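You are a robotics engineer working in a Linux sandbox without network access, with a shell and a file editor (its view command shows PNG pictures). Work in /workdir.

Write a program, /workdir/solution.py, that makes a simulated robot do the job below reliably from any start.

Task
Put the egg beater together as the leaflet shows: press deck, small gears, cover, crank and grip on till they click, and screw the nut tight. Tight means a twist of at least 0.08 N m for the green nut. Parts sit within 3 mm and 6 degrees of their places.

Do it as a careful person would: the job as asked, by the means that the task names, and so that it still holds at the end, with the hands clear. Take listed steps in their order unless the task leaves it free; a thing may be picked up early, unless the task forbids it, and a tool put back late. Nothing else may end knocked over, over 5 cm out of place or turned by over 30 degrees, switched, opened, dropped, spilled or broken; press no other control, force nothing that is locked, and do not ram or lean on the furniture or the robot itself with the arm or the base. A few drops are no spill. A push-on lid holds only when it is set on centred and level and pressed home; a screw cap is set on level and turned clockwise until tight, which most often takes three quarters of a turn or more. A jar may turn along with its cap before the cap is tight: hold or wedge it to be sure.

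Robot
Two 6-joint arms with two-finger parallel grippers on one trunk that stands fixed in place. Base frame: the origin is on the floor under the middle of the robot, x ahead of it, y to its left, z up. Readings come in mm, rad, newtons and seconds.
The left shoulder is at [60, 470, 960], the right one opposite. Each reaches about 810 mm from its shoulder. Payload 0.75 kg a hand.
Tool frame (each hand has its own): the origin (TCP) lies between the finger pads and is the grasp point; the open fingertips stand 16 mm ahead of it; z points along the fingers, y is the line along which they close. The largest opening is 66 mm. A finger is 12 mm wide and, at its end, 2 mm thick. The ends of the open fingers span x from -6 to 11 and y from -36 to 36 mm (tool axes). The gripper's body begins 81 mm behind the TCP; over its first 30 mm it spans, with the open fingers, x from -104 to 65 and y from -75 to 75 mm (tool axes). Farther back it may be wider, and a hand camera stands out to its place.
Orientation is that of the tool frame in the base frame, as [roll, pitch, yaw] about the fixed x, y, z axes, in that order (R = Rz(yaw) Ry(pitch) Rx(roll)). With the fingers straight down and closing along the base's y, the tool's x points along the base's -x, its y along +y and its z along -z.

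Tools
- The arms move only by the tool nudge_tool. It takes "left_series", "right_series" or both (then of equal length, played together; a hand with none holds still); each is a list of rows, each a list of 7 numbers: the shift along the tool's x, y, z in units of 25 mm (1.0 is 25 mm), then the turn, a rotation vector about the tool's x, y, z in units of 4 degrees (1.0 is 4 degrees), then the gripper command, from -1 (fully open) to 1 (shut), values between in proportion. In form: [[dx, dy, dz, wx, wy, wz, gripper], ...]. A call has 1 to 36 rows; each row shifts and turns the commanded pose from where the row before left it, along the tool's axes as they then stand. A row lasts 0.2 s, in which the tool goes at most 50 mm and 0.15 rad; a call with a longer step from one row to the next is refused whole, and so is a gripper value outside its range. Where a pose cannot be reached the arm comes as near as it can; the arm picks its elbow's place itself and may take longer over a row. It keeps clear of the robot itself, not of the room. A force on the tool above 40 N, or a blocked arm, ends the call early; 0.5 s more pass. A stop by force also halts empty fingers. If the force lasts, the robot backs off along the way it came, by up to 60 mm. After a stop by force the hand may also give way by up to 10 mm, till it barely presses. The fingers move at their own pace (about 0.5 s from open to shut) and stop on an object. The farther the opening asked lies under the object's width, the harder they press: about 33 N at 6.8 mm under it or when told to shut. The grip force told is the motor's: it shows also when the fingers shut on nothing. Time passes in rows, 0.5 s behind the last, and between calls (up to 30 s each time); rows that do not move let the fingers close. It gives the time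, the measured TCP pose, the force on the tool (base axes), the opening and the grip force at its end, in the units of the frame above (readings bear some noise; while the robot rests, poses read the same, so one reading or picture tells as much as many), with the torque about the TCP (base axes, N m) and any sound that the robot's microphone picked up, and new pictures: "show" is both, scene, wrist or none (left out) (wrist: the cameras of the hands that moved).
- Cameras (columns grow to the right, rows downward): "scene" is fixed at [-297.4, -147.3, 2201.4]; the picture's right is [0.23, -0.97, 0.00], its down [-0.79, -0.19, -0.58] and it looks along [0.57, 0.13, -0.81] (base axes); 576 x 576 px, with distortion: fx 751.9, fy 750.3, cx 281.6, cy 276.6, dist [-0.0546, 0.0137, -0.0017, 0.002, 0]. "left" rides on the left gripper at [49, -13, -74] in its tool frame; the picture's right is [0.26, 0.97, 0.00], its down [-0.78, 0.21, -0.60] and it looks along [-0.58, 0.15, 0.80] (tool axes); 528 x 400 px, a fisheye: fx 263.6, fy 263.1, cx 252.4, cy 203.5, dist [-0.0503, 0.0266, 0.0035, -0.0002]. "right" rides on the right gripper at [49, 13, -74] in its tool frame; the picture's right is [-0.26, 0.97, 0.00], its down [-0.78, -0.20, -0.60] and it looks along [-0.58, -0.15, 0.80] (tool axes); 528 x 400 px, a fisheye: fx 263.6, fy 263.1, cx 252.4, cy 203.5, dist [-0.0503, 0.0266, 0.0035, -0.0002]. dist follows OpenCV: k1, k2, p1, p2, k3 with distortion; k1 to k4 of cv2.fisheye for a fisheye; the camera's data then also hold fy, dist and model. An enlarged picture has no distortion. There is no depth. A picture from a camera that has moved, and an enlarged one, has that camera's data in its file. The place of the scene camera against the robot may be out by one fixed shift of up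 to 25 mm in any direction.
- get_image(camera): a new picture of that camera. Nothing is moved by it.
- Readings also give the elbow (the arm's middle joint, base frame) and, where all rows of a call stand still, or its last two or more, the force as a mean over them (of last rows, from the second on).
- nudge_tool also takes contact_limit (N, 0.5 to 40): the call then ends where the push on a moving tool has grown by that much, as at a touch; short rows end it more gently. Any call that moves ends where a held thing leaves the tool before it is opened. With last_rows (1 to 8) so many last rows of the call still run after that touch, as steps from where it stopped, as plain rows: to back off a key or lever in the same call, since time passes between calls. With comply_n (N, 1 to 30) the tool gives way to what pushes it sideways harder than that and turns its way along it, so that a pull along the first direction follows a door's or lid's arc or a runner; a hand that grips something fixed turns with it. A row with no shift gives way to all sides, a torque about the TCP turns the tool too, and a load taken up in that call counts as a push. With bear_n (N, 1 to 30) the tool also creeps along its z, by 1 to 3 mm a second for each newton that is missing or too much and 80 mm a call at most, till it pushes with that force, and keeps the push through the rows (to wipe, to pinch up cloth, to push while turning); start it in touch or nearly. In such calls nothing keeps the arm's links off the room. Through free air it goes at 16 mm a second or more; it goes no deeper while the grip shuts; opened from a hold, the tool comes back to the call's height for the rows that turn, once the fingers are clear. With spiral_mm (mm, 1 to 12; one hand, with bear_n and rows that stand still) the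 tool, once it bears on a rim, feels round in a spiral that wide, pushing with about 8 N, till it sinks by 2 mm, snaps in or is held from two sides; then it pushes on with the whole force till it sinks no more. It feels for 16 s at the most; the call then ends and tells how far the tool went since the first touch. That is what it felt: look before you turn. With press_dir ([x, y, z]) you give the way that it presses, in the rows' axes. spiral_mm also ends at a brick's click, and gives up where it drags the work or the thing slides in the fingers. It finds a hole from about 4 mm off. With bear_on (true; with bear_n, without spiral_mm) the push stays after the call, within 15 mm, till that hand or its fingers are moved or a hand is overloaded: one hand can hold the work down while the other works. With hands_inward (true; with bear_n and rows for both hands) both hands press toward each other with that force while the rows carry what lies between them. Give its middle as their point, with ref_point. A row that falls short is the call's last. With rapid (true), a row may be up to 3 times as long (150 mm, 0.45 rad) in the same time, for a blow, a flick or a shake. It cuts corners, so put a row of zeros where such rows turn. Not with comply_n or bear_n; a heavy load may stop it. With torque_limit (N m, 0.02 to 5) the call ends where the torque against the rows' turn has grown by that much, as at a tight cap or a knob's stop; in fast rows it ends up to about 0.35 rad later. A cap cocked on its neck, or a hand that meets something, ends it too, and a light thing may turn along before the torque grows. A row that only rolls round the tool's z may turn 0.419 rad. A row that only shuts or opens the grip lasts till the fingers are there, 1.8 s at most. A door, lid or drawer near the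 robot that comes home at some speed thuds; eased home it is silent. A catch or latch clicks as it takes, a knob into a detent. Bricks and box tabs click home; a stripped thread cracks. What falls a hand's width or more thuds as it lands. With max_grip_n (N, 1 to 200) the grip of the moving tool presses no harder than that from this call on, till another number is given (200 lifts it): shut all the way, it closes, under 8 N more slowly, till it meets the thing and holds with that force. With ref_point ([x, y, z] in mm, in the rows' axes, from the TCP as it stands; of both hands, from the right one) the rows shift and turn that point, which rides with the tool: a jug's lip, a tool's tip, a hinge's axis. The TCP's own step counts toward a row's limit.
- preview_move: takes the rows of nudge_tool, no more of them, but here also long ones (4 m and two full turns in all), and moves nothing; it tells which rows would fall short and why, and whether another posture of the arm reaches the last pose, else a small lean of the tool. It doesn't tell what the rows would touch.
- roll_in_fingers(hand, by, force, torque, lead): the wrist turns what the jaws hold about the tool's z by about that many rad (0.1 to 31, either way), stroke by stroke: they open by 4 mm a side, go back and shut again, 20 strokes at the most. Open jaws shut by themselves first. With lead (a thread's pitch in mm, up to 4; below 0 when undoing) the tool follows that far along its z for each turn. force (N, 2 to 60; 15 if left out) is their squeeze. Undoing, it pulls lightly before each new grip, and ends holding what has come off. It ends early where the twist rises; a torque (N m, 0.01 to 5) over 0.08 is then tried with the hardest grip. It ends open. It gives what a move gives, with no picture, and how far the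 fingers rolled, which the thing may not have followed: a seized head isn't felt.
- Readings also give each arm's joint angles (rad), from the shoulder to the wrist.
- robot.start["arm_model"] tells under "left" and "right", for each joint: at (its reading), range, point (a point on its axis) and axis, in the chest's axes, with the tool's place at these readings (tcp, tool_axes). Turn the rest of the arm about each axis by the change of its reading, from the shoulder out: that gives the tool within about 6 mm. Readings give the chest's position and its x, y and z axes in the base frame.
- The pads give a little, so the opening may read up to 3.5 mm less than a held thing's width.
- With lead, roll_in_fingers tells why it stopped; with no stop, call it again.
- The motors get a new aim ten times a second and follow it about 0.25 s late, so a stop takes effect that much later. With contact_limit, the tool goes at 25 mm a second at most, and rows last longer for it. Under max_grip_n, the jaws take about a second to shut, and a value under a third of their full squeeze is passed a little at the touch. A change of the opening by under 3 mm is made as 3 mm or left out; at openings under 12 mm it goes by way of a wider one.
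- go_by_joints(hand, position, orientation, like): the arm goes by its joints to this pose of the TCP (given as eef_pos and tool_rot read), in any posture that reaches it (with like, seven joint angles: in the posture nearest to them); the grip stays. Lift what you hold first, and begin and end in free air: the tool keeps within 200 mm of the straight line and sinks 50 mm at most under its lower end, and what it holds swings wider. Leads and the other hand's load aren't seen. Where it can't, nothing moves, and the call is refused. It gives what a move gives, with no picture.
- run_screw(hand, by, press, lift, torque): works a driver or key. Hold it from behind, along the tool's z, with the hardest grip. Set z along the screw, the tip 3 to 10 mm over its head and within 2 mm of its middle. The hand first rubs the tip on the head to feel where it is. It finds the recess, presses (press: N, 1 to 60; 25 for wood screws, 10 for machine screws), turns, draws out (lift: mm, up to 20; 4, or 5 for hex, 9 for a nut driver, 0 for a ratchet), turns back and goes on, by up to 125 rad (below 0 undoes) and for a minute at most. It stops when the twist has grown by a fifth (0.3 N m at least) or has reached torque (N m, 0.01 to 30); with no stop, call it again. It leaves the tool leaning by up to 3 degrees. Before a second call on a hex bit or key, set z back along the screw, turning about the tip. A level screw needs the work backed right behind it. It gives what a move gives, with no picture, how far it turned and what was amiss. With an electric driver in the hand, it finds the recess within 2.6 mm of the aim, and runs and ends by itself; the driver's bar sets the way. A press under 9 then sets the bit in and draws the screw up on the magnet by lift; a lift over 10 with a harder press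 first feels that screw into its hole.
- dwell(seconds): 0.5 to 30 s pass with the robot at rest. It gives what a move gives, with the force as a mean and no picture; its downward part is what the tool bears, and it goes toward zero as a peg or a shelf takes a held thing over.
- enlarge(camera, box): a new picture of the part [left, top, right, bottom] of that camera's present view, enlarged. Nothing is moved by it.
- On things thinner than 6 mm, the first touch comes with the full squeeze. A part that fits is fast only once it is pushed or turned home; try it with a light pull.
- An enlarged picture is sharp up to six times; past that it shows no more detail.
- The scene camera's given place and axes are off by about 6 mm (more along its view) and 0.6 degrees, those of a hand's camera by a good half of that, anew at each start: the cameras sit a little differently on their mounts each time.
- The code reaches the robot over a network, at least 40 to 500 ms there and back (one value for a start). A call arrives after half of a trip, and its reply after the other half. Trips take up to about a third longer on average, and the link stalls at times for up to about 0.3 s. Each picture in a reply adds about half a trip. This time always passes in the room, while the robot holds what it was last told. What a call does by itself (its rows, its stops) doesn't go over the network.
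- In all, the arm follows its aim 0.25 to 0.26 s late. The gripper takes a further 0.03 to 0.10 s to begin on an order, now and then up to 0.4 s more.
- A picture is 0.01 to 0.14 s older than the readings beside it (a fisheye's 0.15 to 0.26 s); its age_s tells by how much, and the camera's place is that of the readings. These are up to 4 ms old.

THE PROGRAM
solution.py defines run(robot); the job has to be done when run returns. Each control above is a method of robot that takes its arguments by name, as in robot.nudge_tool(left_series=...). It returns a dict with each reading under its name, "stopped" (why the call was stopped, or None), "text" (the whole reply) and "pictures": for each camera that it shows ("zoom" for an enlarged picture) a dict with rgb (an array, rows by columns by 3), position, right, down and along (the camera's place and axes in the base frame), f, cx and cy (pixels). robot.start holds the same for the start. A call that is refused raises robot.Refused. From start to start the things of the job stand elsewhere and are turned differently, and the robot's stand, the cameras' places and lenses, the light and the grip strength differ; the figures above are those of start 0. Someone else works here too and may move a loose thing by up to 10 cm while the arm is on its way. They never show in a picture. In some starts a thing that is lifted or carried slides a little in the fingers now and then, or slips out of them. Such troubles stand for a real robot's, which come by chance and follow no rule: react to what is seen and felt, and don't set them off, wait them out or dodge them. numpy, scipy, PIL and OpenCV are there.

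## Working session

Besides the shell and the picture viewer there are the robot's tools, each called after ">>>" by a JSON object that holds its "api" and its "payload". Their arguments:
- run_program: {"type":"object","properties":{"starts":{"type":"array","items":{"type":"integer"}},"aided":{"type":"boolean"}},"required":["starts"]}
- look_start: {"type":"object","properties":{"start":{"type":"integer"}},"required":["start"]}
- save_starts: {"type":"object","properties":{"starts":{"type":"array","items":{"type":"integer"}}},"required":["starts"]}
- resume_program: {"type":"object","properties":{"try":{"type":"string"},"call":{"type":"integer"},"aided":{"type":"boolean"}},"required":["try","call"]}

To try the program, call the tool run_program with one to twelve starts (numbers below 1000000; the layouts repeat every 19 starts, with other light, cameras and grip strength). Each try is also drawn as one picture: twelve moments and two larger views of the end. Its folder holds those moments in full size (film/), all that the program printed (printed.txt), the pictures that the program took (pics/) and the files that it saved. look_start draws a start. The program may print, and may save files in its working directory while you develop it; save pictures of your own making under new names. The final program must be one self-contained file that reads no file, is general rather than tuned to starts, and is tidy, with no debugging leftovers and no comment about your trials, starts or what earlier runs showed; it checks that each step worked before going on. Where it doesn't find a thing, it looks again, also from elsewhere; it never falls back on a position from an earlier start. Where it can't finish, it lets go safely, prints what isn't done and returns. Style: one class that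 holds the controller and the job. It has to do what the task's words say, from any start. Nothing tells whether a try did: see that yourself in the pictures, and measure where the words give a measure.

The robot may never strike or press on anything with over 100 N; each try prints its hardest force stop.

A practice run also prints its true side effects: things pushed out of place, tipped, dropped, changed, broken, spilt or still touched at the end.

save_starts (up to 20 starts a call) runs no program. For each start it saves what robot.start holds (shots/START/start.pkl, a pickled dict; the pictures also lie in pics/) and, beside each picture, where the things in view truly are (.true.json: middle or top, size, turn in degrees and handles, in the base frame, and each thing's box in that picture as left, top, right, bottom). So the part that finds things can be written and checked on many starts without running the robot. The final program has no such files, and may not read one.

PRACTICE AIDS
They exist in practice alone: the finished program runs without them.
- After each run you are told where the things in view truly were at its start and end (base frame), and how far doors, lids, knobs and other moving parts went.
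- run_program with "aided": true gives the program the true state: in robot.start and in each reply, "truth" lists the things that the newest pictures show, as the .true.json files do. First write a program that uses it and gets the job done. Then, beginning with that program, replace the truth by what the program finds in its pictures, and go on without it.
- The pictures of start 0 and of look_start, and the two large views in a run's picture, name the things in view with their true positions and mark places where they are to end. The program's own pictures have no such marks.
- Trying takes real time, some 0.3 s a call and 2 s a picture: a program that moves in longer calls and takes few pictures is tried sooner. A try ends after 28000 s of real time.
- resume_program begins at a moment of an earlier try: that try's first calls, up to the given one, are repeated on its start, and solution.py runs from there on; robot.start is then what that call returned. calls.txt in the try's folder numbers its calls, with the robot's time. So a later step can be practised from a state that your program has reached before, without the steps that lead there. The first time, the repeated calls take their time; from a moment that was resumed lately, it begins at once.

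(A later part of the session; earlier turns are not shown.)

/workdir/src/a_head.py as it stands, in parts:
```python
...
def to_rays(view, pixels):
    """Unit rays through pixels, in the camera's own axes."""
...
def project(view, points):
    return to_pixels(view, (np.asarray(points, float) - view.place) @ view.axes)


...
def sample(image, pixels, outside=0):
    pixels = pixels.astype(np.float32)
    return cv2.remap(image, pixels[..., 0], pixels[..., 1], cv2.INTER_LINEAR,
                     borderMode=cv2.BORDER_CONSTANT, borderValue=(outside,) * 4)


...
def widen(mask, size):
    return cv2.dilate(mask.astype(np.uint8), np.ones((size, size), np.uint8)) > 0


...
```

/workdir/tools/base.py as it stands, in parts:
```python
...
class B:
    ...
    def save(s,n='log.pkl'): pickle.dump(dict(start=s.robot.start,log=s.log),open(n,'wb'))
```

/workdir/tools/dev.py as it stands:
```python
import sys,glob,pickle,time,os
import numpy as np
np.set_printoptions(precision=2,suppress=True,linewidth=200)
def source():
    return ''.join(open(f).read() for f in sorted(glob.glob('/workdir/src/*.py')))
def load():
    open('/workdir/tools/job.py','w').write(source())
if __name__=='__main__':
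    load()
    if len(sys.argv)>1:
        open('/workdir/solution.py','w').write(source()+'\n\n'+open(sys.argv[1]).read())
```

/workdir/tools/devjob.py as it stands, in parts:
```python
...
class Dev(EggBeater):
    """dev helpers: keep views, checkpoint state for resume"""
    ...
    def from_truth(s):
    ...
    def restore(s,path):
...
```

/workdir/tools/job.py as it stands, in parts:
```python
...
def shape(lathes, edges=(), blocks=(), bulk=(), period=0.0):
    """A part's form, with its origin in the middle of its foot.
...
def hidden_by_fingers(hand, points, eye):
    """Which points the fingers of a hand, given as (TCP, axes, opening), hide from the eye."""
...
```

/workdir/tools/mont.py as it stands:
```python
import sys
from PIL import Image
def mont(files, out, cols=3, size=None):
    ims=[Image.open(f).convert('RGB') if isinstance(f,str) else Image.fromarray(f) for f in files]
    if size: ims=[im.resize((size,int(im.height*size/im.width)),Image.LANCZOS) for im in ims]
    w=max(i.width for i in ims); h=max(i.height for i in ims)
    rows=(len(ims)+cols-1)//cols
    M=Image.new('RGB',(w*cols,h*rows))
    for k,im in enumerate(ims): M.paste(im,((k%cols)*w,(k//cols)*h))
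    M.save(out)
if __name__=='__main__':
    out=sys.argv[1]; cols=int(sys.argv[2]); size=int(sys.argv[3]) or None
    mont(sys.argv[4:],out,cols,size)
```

```bash
cd /workdir; for n in 0 1 3; do echo == $n; grep -v "sink" runs/019_start$n/printed.txt | grep -v "^ *File\|^    \|Traceback" | cut -c1-150 | head -$([ $n = 3 ] && echo 70 || echo 24); done
```

```text
== 0
calibrated on 3366 patches that agree to 0.42 mm
PLAN whisk left [ 55. -30.   0.] 93 -0.6
[48] s000_locate_whisk 387.0 164.8 913.9 tilt -0.2 0.0 yaw -108.0 found 98/130
took the whisk: 4.8 wide
[68] s001_sight_whisk 550.1 -1.8 1002.1 tilt 0.8 -0.3 yaw -118.1 found 124/150 63/108 41/92 259/424
[78] s002_sight_whisk 546.6 1.0 928.5 tilt -0.5 0.5 yaw -118.3 found 120/148 100/171 278/418 445/877
DONE whisk clock 151.2 calls 95
   TRUE whisk [410.0, 233.0, 968.0] [914.0, 1022.0] -108.0
   TRUE whisk [547.0, -6.0, 963.0] [909.0, 1017.0] -118.0
   TRUE jar [547.0, 24.0, 946.0] [900.0, 992.0] 88.0
PLAN whisk left [ 50. -30.   0.] 93 -0.2
[99] s003_locate_whisk 410.3 238.2 914.1 tilt 0.0 -0.1 yaw -108.0 found 116/152
took the whisk: 4.8 wide
[117] s004_sight_whisk 549.9 60.8 999.2 tilt -0.5 0.1 yaw -118.0 found 111/152 79/120 157/274 427/667
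[121] s005_sight_whisk 550.7 57.8 926.0 tilt 0.6 -0.1 yaw -118.1 found 99/153 103/169 251/534 500/896
DONE whisk clock 203.8 calls 134
   TRUE whisk [549.0, 54.0, 963.0] [909.0, 1017.0] -119.0
   TRUE whisk [547.0, -6.0, 963.0] [909.0, 1017.0] -118.0
   TRUE jar [547.0, 24.0, 946.0] [900.0, 992.0] 88.0
PLAN deck left [ 55. -10.   0.] 40 -0.6
[138] s006_locate_deck 554.7 208.8 900.9 tilt 0.0 0.0 yaw -74.0 found 110/586
took the deck: 0.0 wide
[155] s007_sight_deck 552.6 28.1 1029.9 tilt -0.1 -0.5 yaw -89.8 found 225/687 128/910 12/25 192/389
[159] s008_sight_deck 551.4 29.6 1015.8 tilt 0.2 1.2 yaw -91.7 found 214/657 127/948 9/19 179/327
== 1
calibrated on 3483 patches that agree to 0.42 mm
PLAN whisk left [ 55. -40.   0.] 93 -0.2
[48] s000_locate_whisk 334.3 232.5 913.9 tilt 0.4 -0.1 yaw -81.0 found 100/158
took the whisk: 4.5 wide
[61] s001_sight_whisk 502.4 -21.0 996.7 tilt -0.6 -0.3 yaw -90.9 found 85/154 77/133 30/106 280/485
[67] s002_sight_whisk 506.5 -24.0 929.0 tilt -0.3 0.4 yaw -90.5 found 85/154 80/174 245/388 448/861
DONE whisk clock 118.5 calls 80
   TRUE whisk [497.0, -24.0, 963.0] [909.0, 1017.0] -91.0
   TRUE whisk [340.0, 158.0, 968.0] [914.0, 1022.0] -81.0
   TRUE jar [499.0, 7.0, 946.0] [900.0, 992.0] -94.0
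PLAN whisk left [ 50. -50.   0.] 93 -0.2
[84] s003_locate_whisk 346.3 155.5 914.1 tilt 0.0 -0.1 yaw -81.0 found 91/190
took the whisk: 4.5 wide
[99] s004_sight_whisk 513.4 33.2 1002.7 tilt 0.5 -0.5 yaw -70.8 found 107/143 40/123 167/298 494/808
[103] s005_sight_whisk 515.3 27.9 925.9 tilt -0.8 0.6 yaw -70.9 found 116/145 41/163 261/569 478/930
[113] s006_sight_whisk 513.2 29.3 927.8 tilt 0.3 -0.8 yaw -71.0 found 109/145 44/172 246/578 465/933
[119] s007_sight_whisk 514.3 27.0 929.0 tilt 0.2 0.4 yaw -70.9 found 113/145 38/171 188/582 479/942
[133] s008_sight_whisk 514.1 27.8 928.5 tilt -0.4 -0.4 yaw -71.2 found 109/147 82/170 305/595 438/907
[137] s009_sight_whisk 514.4 29.3 925.3 tilt 0.3 0.0 yaw -71.0 found 108/149 60/170 286/587 435/887
DONE whisk clock 190.0 calls 153
   TRUE whisk [497.0, -24.0, 963.0] [909.0, 1017.0] -91.0
   TRUE whisk [502.0, 37.0, 963.0] [909.0, 1017.0] -71.0
   TRUE jar [499.0, 7.0, 946.0] [900.0, 992.0] -94.0
PLAN deck left [ 50. -80.   0.] 40 -1.0
== 3
calibrated on 2452 patches that agree to 0.49 mm
PLAN whisk left [ 50. -40.   0.] 93 -0.0
[48] s000_locate_whisk 307.9 263.0 914.1 tilt 0.0 -0.1 yaw -81.0 found 134/174
took the whisk: 4.7 wide
[61] s001_sight_whisk 452.6 9.6 997.1 tilt -0.7 0.1 yaw -90.9 found 107/149 53/96 73/104 282/451
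[67] s002_sight_whisk 457.7 7.7 928.3 tilt 0.6 -0.6 yaw -90.8 found 105/150 69/168 261/365 464/810
DONE whisk clock 122.2 calls 82
   TRUE whisk [450.0, 6.0, 963.0] [909.0, 1017.0] -91.0
   TRUE whisk [313.0, 188.0, 968.0] [914.0, 1022.0] -81.0
   TRUE jar [447.0, 36.0, 946.0] [900.0, 992.0] 94.0
PLAN whisk left [ 45. -50.   0.] 93 -0.1
[86] s003_locate_whisk 320.4 187.6 914.1 tilt 0.2 0.0 yaw -81.0 found 129/189
took the whisk: 4.5 wide
[99] s004_sight_whisk 453.4 65.5 1000.5 tilt 0.0 0.2 yaw -81.1 found 101/144 79/118 192/375 355/581
[109] s005_sight_whisk 453.6 68.0 932.6 tilt 0.5 -0.2 yaw -80.7 found 90/144 51/150 226/579 355/733
[124] s006_sight_whisk 456.2 64.8 929.8 tilt -0.4 0.1 yaw -80.5 found 84/144 100/150 245/580 349/711
[128] s007_sight_whisk 453.1 66.9 929.6 tilt 0.1 -0.1 yaw -80.0 found 90/144 108/151 246/584 350/678
DONE whisk clock 188.1 calls 146
   TRUE whisk [450.0, 6.0, 963.0] [909.0, 1017.0] -91.0
   TRUE whisk [446.0, 66.0, 963.0] [909.0, 1017.0] -79.0
   TRUE jar [447.0, 36.0, 946.0] [900.0, 992.0] 94.0
PLAN deck left [ 45. -50.   0.] 40 -0.1
[150] s008_locate_deck 439.9 199.8 900.2 tilt 0.0 0.0 yaw -88.9 found 487/559
took the deck: 8.6 wide
[164] s009_sight_deck 457.8 35.1 1018.8 tilt 0.4 -1.2 yaw -86.3 found 382/559 695/873 0/4 189/347
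[168] s010_sight_deck 454.5 37.1 1014.1 tilt -0.3 0.5 yaw -86.5 found 449/527 665/826 0/1 239/424
   SOUND 193 heard: snap
DONE deck clock 248.5 calls 196
   TRUE deck [447.0, 37.0, 1020.0] [984.0, 1056.0] -87.0
   TRUE jar [447.0, 37.0, 946.0] [900.0, 992.0] 94.0
PLAN drive right [50. 20.  0.] 67.4 -0.9
[200] s011_locate_drive 349.1 -312.4 900.1 tilt 0.0 0.0 yaw 177.6 found 667/826
took the drive: 17.8 wide
[218] s012_sight_drive 455.4 36.8 1061.2 tilt -0.1 0.2 yaw -153.0 found 446/584 523/695 211/316 183/280
[223] s013_sight_drive 455.0 38.5 1062.5 tilt -0.8 -0.3 yaw -153.3 found 445/586 994/1378 202/315 181/290
[256] s014_sight_drive 455.2 37.8 1060.2 tilt 0.5 0.4 yaw -152.9 found 481/619 490/679 180/299 188/264
[259] s015_sight_drive 455.0 39.0 1061.8 tilt -0.1 0.1 yaw -153.0 found 485/619 1035/1355 188/300 186/274
DONE drive clock 347.4 calls 287
   TRUE drive [447.0, 37.0, 1021.0] [998.0, 1044.0] -157.0
   TRUE jar [447.0, 37.0, 946.0] [900.0, 992.0] 94.0
PLAN gear right [45. 30.  0.] 32 -1.2
[291] s016_locate_gear 487.1 -354.0 900.3 tilt 0.0 0.0 yaw 27.9 found 614/726
took the gear: 12.6 wide
[308] s017_sight_gear 456.4 9.7 1031.3 tilt 0.1 -0.2 yaw 50.4 found 406/493 271/319 469/607 827/1060 44/64 13/21
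[312] s018_sight_gear 457.9 7.6 1022.9 tilt 0.1 0.5 yaw 50.7 found 396/495 207/248 639/875 850/1075 32/55 30/42
   SOUND 329 heard: snap
DONE gear clock 411.7 calls 332
   TRUE gear [449.0, 7.0, 1007.0] [998.0, 1016.0] 43.0
   TRUE gear [318.0, -218.0, 909.0] [900.0, 918.0] 79.0
   TRUE jar [447.0, 37.0, 946.0] [900.0, 992.0] 94.0
PLAN gear left [ 55. -70.   0.] 32 -1.5
[338] s019_locate_gear 328.5 -218.2 900.4 tilt 0.0 0.0 yaw 86.9 found 608/717
took the gear: 12.2 wide
[352] s020_sight_gear 452.9 71.6 1029.0 tilt -0.3 0.0 yaw 99.6 found 423/555 386/523 691/1010 687/967 42/64 73/128
[357] s021_sight_gear 453.2 69.2 1021.4 tilt 0.2 -0.1 yaw 99.7 found 440/554 376/510 775/1149 757/1037 44/62 70/117
   SOUND 373 heard: snap
DONE gear clock 476.3 calls 376
   TRUE gear [449.0, 7.0, 1007.0] [998.0, 1016.0] 43.0
   TRUE gear [445.0, 67.0, 1007.0] [998.0, 1016.0] 95.0
   TRUE jar [447.0, 37.0, 946.0] [900.0, 992.0] 94.0
PLAN cover right [55. 30.  0.] 64.4 -0.7
[380] s022_locate_cover 443.8 -178.2 900.0 tilt 0.0 0.0 yaw -28.6 found 382/423
took the cover: 31.0 wide
[395] s023_sight_cover 453.2 36.9 1060.7 tilt 0.0 -0.0 yaw -8.1 found 416/466 496/562 45/58 915/1425
[400] s024_sight_cover 454.2 38.6 1038.6 tilt 0.1 0.4 yaw -8.4 found 416/463 479/586 67/98 603/963
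   SOUND 430 heard: snap
DONE cover clock 545.5 calls 433
   TRUE cover [447.0, 37.0, 1015.0] [998.0, 1031.0] -7.0
   TRUE jar [447.0, 37.0, 946.0] [900.0, 992.0] 94.0
PLAN crank right [ 50. -20.   0.] 33 -3.5
```

```bash
cd /workdir; sed -n '/s003_locate_whisk/,/s011_/p' runs/019_start1/printed.txt | cut -c1-130 | head -80; echo; sed -n '/s013_sight/,/DONE drive/p' runs/019_start3/printed.txt | cut -c1-120 | head -60
```

```text
[84] s003_locate_whisk 346.3 155.5 914.1 tilt 0.0 -0.1 yaw -81.0 found 91/190
took the whisk: 4.5 wide
[99] s004_sight_whisk 513.4 33.2 1002.7 tilt 0.5 -0.5 yaw -70.8 found 107/143 40/123 167/298 494/808
[103] s005_sight_whisk 515.3 27.9 925.9 tilt -0.8 0.6 yaw -70.9 found 116/145 41/163 261/569 478/930
  sink107 2.5 -2.0 18.5 r -0.7 -0.7 0.1 P0 F 4 -4 9
  sink108 2.3 -1.3 18.5 r -0.5 -0.6 0.1 P2 F 0 0 9
  sink109 1.7 -1.4 18.3 r -0.5 -0.5 -0.1 P3 F 2 -2 9
[113] s006_sight_whisk 513.2 29.3 927.8 tilt 0.3 -0.8 yaw -71.0 found 109/145 44/172 246/578 465/933
[119] s007_sight_whisk 514.3 27.0 929.0 tilt 0.2 0.4 yaw -70.9 found 113/145 38/171 188/582 479/942
  sink127 1.6 -2.5 16.1 r -0.6 -0.8 -0.0 P0 F 3 -4 8
  sink128 0.7 -2.1 16.2 r -0.4 -0.6 -0.3 P2 F 0 -1 9
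  sink129 0.6 -2.0 16.3 r -0.5 -0.5 -0.1 P3 F 2 -2 9
[133] s008_sight_whisk 514.1 27.8 928.5 tilt -0.4 -0.4 yaw -71.2 found 109/147 82/170 305/595 438/907
[137] s009_sight_whisk 514.4 29.3 925.3 tilt 0.3 0.0 yaw -71.0 found 108/149 60/170 286/587 435/887
  sink141 0.2 -0.7 14.8 r -0.2 -0.1 0.0 P0 F 1 -1 2
  sink142 1.6 -0.5 11.0 r -0.0 -0.1 0.0 P0 F 2 -2 2
  sink143 1.1 0.2 8.3 r -0.1 -0.0 0.1 P0 F 6 -6 -1
  sink144 0.5 -0.3 5.6 r 0.1 -0.1 -0.3 P0 F 1 -0 3
  sink145 0.1 -0.3 1.8 r 0.2 0.0 -0.4 P0 F 2 -2 3
  sink146 0.6 0.5 0.6 r 0.0 0.1 0.1 P0 F 2 -3 -2
  sink147 0.7 0.6 0.9 r 0.0 0.1 0.1 P0 F 3 -2 -2
  sink148 -0.1 0.6 -0.0 r 0.2 0.1 -0.0 P2 F 0 -0 6
  sink149 -0.1 0.6 -0.0 r 0.2 0.1 -0.0 P2 F 1 -1 6
  sink150 0.5 0.3 0.0 r -0.0 -0.1 0.0 P3 F 1 -1 8
DONE whisk clock 190.0 calls 153
   TRUE whisk [497.0, -24.0, 963.0] [909.0, 1017.0] -91.0
   TRUE whisk [502.0, 37.0, 963.0] [909.0, 1017.0] -71.0
   TRUE jar [499.0, 7.0, 946.0] [900.0, 992.0] -94.0
PLAN deck left [ 50. -80.   0.] 40 -1.0
[157] s010_locate_deck 498.7 194.0 899.3 tilt 0.0 0.0 yaw 41.8 found 150/558
took the deck: 0.0 wide
[170] s011_sight_deck 506.3 -2.4 1026.1 tilt 0.0 0.3 yaw 84.7 found 149/479 159/900 18/23 187/388

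[223] s013_sight_drive 455.0 38.5 1062.5 tilt -0.8 -0.3 yaw -153.3 found 445/586 994/1378 202/315 181/290
  sink230 1.3 -0.4 55.7 r 0.0 -0.1 -0.2 P0 F 5 6 0
  sink231 0.0 0.9 54.1 r 0.3 0.1 0.0 P0 F 6 8 2
  sink232 0.5 -0.4 50.9 r -0.0 -0.2 -0.0 P0 F 5 8 3
  sink233 -0.3 0.6 46.4 r 0.2 -0.0 0.0 P0 F 1 2 2
  sink234 -0.0 1.5 45.6 r 0.5 -0.2 0.0 P0 F 0 3 10
  sink235 0.3 -0.6 39.9 r -0.3 -0.2 0.1 P0 F -0 2 2
  sink236 0.2 0.1 36.9 r 0.2 0.0 -0.2 P0 F 0 0 2
  sink237 0.4 0.1 33.9 r 0.1 -0.2 0.0 P0 F -0 0 1
  sink238 0.2 -0.2 29.7 r 0.1 0.1 -0.2 P0 F 1 0 2
  sink239 0.2 0.0 25.5 r 0.1 -0.0 -0.1 P0 F -1 -0 3
  sink240 0.2 0.0 22.9 r 0.1 -0.2 0.1 P0 F 0 1 2
  sink241 -0.0 -0.2 19.8 r 0.1 -0.0 -0.1 P0 F -3 -3 0
  sink242 0.2 -0.2 18.4 r 0.1 0.0 -0.3 P0 F -1 -0 2
  sink243 0.2 -0.1 17.4 r 0.1 0.0 -0.3 P0 F -1 -1 2
  sink244 0.1 0.1 15.9 r 0.2 0.1 0.1 P0 F -1 -2 2
  sink245 -0.0 0.0 13.4 r 0.2 0.1 0.1 P0 F 1 0 2
  sink246 -0.1 -0.3 11.3 r 0.1 0.1 0.2 P0 F 1 1 2
  sink247 -0.2 -0.1 9.3 r 0.1 -0.0 0.2 P0 F -0 -0 3
  sink248 0.0 -0.3 8.1 r 0.1 -0.1 0.2 P0 F -0 0 3
  sink249 0.1 -0.1 7.6 r 0.2 -0.1 0.2 P0 F -0 0 5
  sink250 0.0 -0.6 6.6 r 0.0 -0.1 -0.1 P2 F -2 -3 2
  sink251 -0.1 -0.6 6.5 r -0.0 -0.1 -0.1 P2 F -1 -2 3
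  sink252 -0.1 -0.7 6.1 r -0.1 -0.1 0.0 P3 F 1 -0 2
[256] s014_sight_drive 455.2 37.8 1060.2 tilt 0.5 0.4 yaw -152.9 found 481/619 490/679 180/299 188/264
[259] s015_sight_drive 455.0 39.0 1061.8 tilt -0.1 0.1 yaw -153.0 found 485/619 1035/1355 188/300 186/274
  sink264 -0.3 0.1 54.0 r -0.2 0.4 -0.1 P0 F 0 1 2
  sink265 -0.1 -0.8 49.7 r -0.1 0.0 -0.2 P0 F 6 7 3
  sink266 -0.1 -0.6 45.4 r -0.0 -0.0 -0.1 P0 F 0 1 2
  sink267 -0.1 -0.7 40.7 r -0.0 0.1 0.0 P0 F 1 2 2
  sink268 -0.9 -0.0 36.8 r 0.1 0.1 -0.2 P0 F -0 2 2
  sink269 0.2 -0.5 32.2 r -0.1 0.2 -0.2 P0 F -2 -2 -0
  sink270 -0.8 -0.3 28.4 r 0.0 0.1 -0.2 P0 F 6 8 2
  sink271 -0.5 -0.5 26.2 r -0.1 -0.3 -0.0 P0 F 1 2 2
  sink272 -0.4 -0.5 23.7 r -0.2 -0.2 -0.0 P0 F 1 2 2
  sink273 0.1 -0.6 20.2 r -0.3 -0.1 -0.0 P0 F 1 1 2
  sink274 -0.1 -0.5 16.2 r -0.2 -0.1 -0.0 P0 F 0 1 3
  sink275 -0.0 -0.6 12.8 r -0.2 -0.1 -0.1 P0 F 0 1 2
  sink276 -0.0 -0.4 9.7 r -0.2 -0.1 -0.0 P0 F -1 0 3
  sink277 -0.1 -0.7 6.3 r -0.2 -0.1 0.0 P0 F 1 0 3
  sink278 -0.0 -0.5 3.1 r -0.2 -0.1 -0.1 P0 F 0 1 2
  sink279 -0.1 -0.1 1.5 r -0.2 -0.1 0.0 P0 F -2 1 2
  sink280 -0.1 -0.1 1.0 r -0.2 -0.1 0.0 P0 F 1 1 3
  sink281 -0.1 -0.5 0.0 r -0.1 0.1 0.0 P0 F 5 7 0
  sink282 0.1 -0.4 0.3 r 0.0 -0.1 0.1 P0 F 1 -1 5
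  sink283 0.1 -0.1 0.3 r 0.0 -0.2 0.0 P2 F 1 1 7
  sink284 0.3 -0.2 0.2 r -0.0 -0.3 0.1 P3 F -0 -0 9
DONE drive clock 347.4 calls 287
```

```bash
cd /workdir/runs/019_start1; python3 /workdir/tools/mont.py /workdir/v/a.png 1 1300 s005*.jpg s010*.jpg; ls | head -30
```

```text
calls.txt
film
film.png
kept.pkl
pics
printed.txt
s000_locate_whisk.jpg
s000_locate_whisk.pkl
s001_sight_whisk.jpg
s001_sight_whisk.pkl
s002_sight_whisk.jpg
s002_sight_whisk.pkl
s003_locate_whisk.jpg
s003_locate_whisk.pkl
s004_sight_whisk.jpg
s004_sight_whisk.pkl
s005_sight_whisk.jpg
s005_sight_whisk.pkl
s006_sight_whisk.jpg
s006_sight_whisk.pkl
s007_sight_whisk.jpg
s007_sight_whisk.pkl
s008_sight_whisk.jpg
s008_sight_whisk.pkl
s009_sight_whisk.jpg
s009_sight_whisk.pkl
s010_locate_deck.jpg
s010_locate_deck.pkl
s011_sight_deck.jpg
s011_sight_deck.pkl
```

View /workdir/v/a.png

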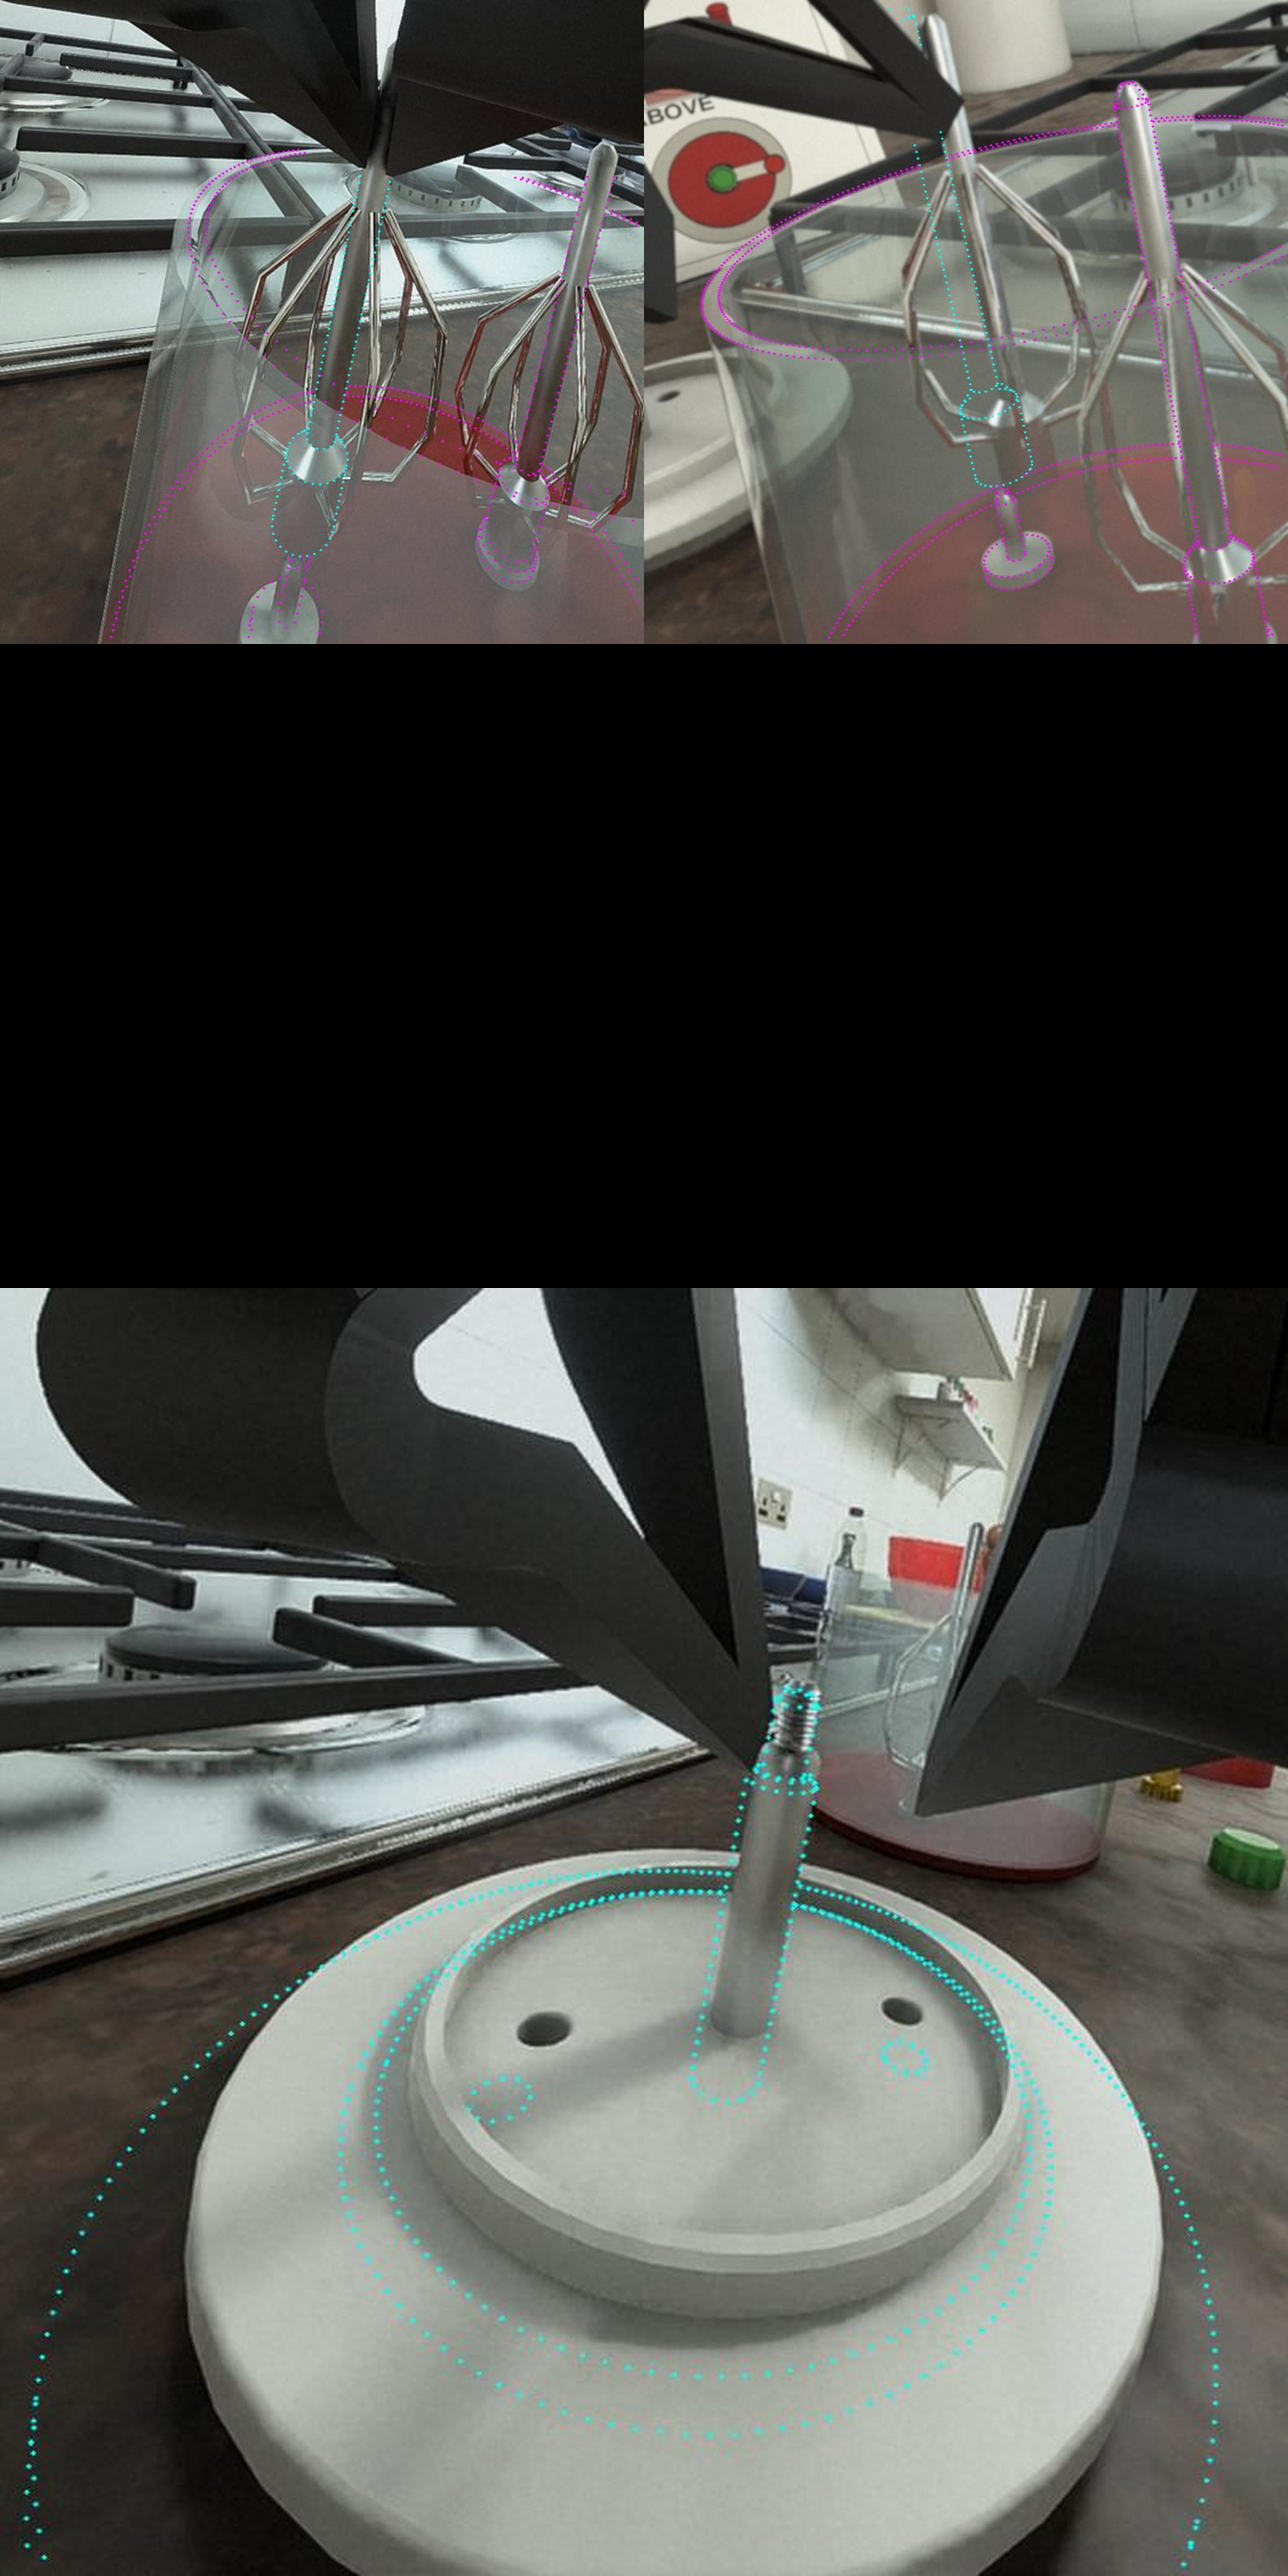

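```bash
cd /workdir
cat > /tmp/d.py <<'E'
import sys; sys.path.insert(0,'/workdir/tools')
from devjob import *
def load(n,run='008'):
    j=Dev.__new__(Dev); j.truth={}; j.log=[]; j.calls=0; j.robot=None; j.nshow=0
    j.restore(f'/workdir/runs/{run}_start{n}/cp_cal.pkl')
    K=pickle.load(open(f'/workdir/runs/{run}_start{n}/kept.pkl','rb'))
    return j,K['views'][:13]
E
cd /tmp; cat > d1.py <<'E'
from d import *
ims=[]
for n in (0,4,7):
    j,V=load(n)
    if n==0: print(vars(V[0]).keys())
    G=GRID[::2,::2]+10*UP
    S=[]
    for v in V:
        px=project(v,G); im=sample(v.rgb,px).astype(np.float32); ok=sample(np.ones(v.rgb.shape[:2],np.float32),px)>.99
        ok&=np.linalg.norm(G-v.place,axis=2)<450
        im[~ok]=np.nan; S.append(im)
    M=np.nan_to_num(np.nanmedian(S,0)).astype(np.uint8)[::-1,::-1]
    ims.append(np.ascontiguousarray(M))
j,V=load(4)
mont(ims+[V[8].rgb[::-1,::-1][60:330].copy()],'/workdir/v/a.png',2)
E
python3 d1.py 2>&1 | grep -v Warn
```

```text
  M=np.nan_to_num(np.nanmedian(S,0)).astype(np.uint8)[::-1,::-1]
dict_keys(['hand', 'rgb', 'joints', 'focal', 'centre', 'dist', 'hands', 'place', 'axes', 'tag', 'tool'])
```

View /workdir/v/a.png

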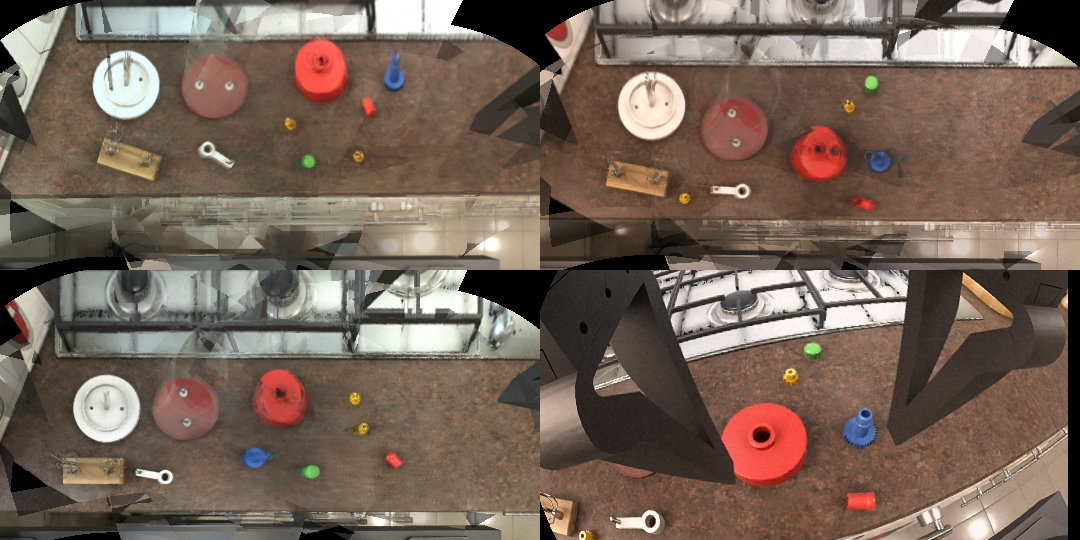

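```bash
cd /tmp; cat > d2.py <<'E'
from d import *
import warnings; warnings.simplefilter('ignore')
def tints(v):
    G=GRID[::2,::2]+7*UP
    px=project(v,G); im=np.log(sample(v.rgb,px).astype(np.float32)+8)
    ok=sample(np.ones(v.rgb.shape[:2],np.float32),px)>.99
    ok&=np.linalg.norm(G-v.place,axis=2)<430
    for h in v.hands:
        ok[ok]=~hidden_by_fingers(h,G[ok],v.place)
    ok=~widen(~ok,7)
    core=ok&(abs(G[...,0]-430)<90)&(abs(G[...,1]+100)<350)
    im-=np.median(im[core],0); im[~ok]=np.nan
    return im
R={}
ims=[]
for n in range(10):
    j,V=load(n); t0=time.time()
    S=np.array([tints(v) for v in V]); M=np.nanmedian(S,0); cnt=np.isfinite(S[...,0]).sum(0)
    F=np.stack([M[...,0]-M[...,1],M[...,2]-M[...,1],M.mean(2)],-1)
    np.save(f'F{n}.npy',F)
    j.from_truth()
    for t in j.things:
        if t.kind=='whisk': continue
        c=t.place+(15*t.axes[:,2] if t.kind=='grip' else 0)+{'jar':45*t.axes[:,1],'deck':np.array([-50,0,0]),'cover':np.array([-30,0,0]),'crank':23*t.axes[:,0]}.get(t.kind,0)
        i,k=np.round((c[:2]-GRID[0,0,:2])/2).astype(int); w=5 if t.kind in('gear','nut','grip','drive','crank') else 3
        P=F[i-w:i+w+1,k-w:k+w+1].reshape(-1,3); d=np.linalg.norm(P,axis=1); P=P[d>=np.nanpercentile(d,75 if w==5 else 20)]
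        R.setdefault(t.kind,[]).append(np.r_[np.median(P,0),cnt[i,k]])
    if n in(1,2,5,9): ims.append(np.ascontiguousarray(np.nan_to_num(np.exp(M)*[100,75,65]).clip(0,255).astype(np.uint8)[::-1,::-1]))
print(time.time()-t0)
for k,x in R.items(): x=np.array(x); print(k,np.median(x,0),x.min(0),x.max(0))
mont(ims,'/workdir/v/a.png',2)
E
python3 d2.py
```

```text
1.5585789680480957
drive [-0.65  0.65 -0.13  4.5 ] [-0.75  0.59 -1.21  1.  ] [-0.6   0.66  0.02  8.  ]
gear [ 0.01 -1.15  0.11  4.5 ] [-0.13 -1.29 -0.2   2.  ] [ 0.1  -0.25  0.55  7.  ]
grip [ 0.84  0.   -0.07  4.  ] [ 0.73 -0.04 -0.28  2.  ] [0.97 0.05 0.22 6.  ]
nut [-0.7  -0.57  0.39  4.5 ] [-0.84 -0.6   0.26  2.  ] [-0.64 -0.5   0.5   7.  ]
cover [0.74 0.02 0.19 4.5 ] [ 0.53 -0.    0.11  2.  ] [0.8  0.14 0.42 7.  ]
crank [-0.26  0.12  0.98  7.5 ] [-0.35  0.07  0.83  5.  ] [-0.14  0.19  1.1   8.  ]
deck [-0.22  0.11  0.94  4.5 ] [-0.28  0.05  0.85  4.  ] [-0.16  0.19  1.11  6.  ]
jar [0.2  0.05 0.1  8.  ] [0.07 0.03 0.04 4.  ] [ 0.39  0.09  0.46 10.  ]
rack [-0.01 -0.21  0.31  3.  ] [-0.15 -0.26  0.01  3.  ] [ 0.03 -0.12  0.45  6.  ]
```

View /workdir/v/a.png

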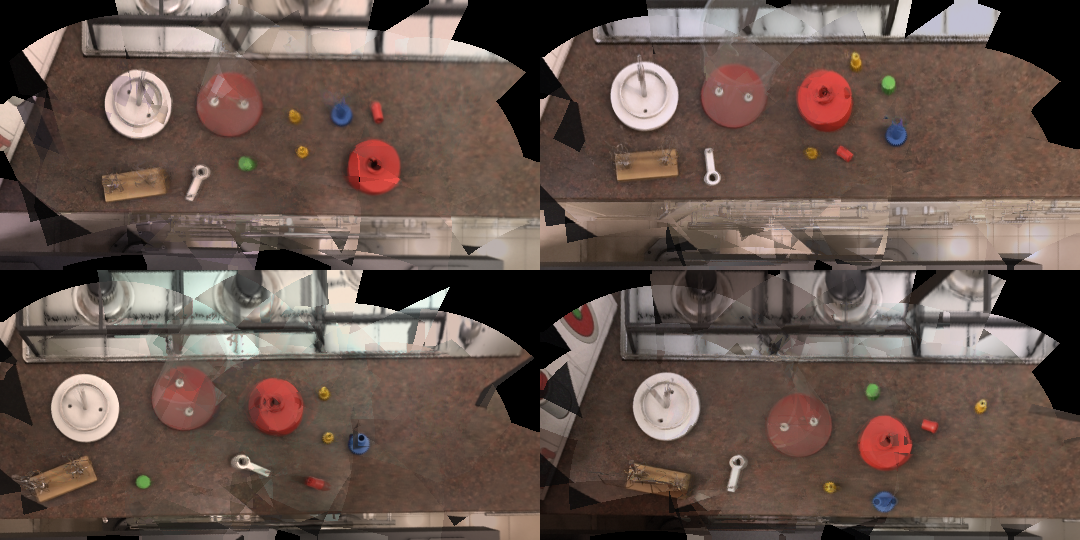

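```bash
cd /tmp; cat > d3.py <<'E'
from d import *
j,V=load(5); ims=[]
for v in (V[0],V[1],V[6],V[8]):
    px=np.stack(np.meshgrid(np.arange(528),np.arange(400)),-1).reshape(-1,2)
    P=v.place+to_rays(v,px)@v.axes.T*300
    m=hidden_by_fingers(v.hands[HANDS.index(v.hand)],P,v.place).reshape(400,528)
    im=v.rgb.copy(); im[widen(m,3)&~m]=(0,255,255); ims.append(im[::-1,::-1].copy())
mont(ims,'/workdir/v/a.png',2)
E
python3 d3.py
```

```text
(no output)
```

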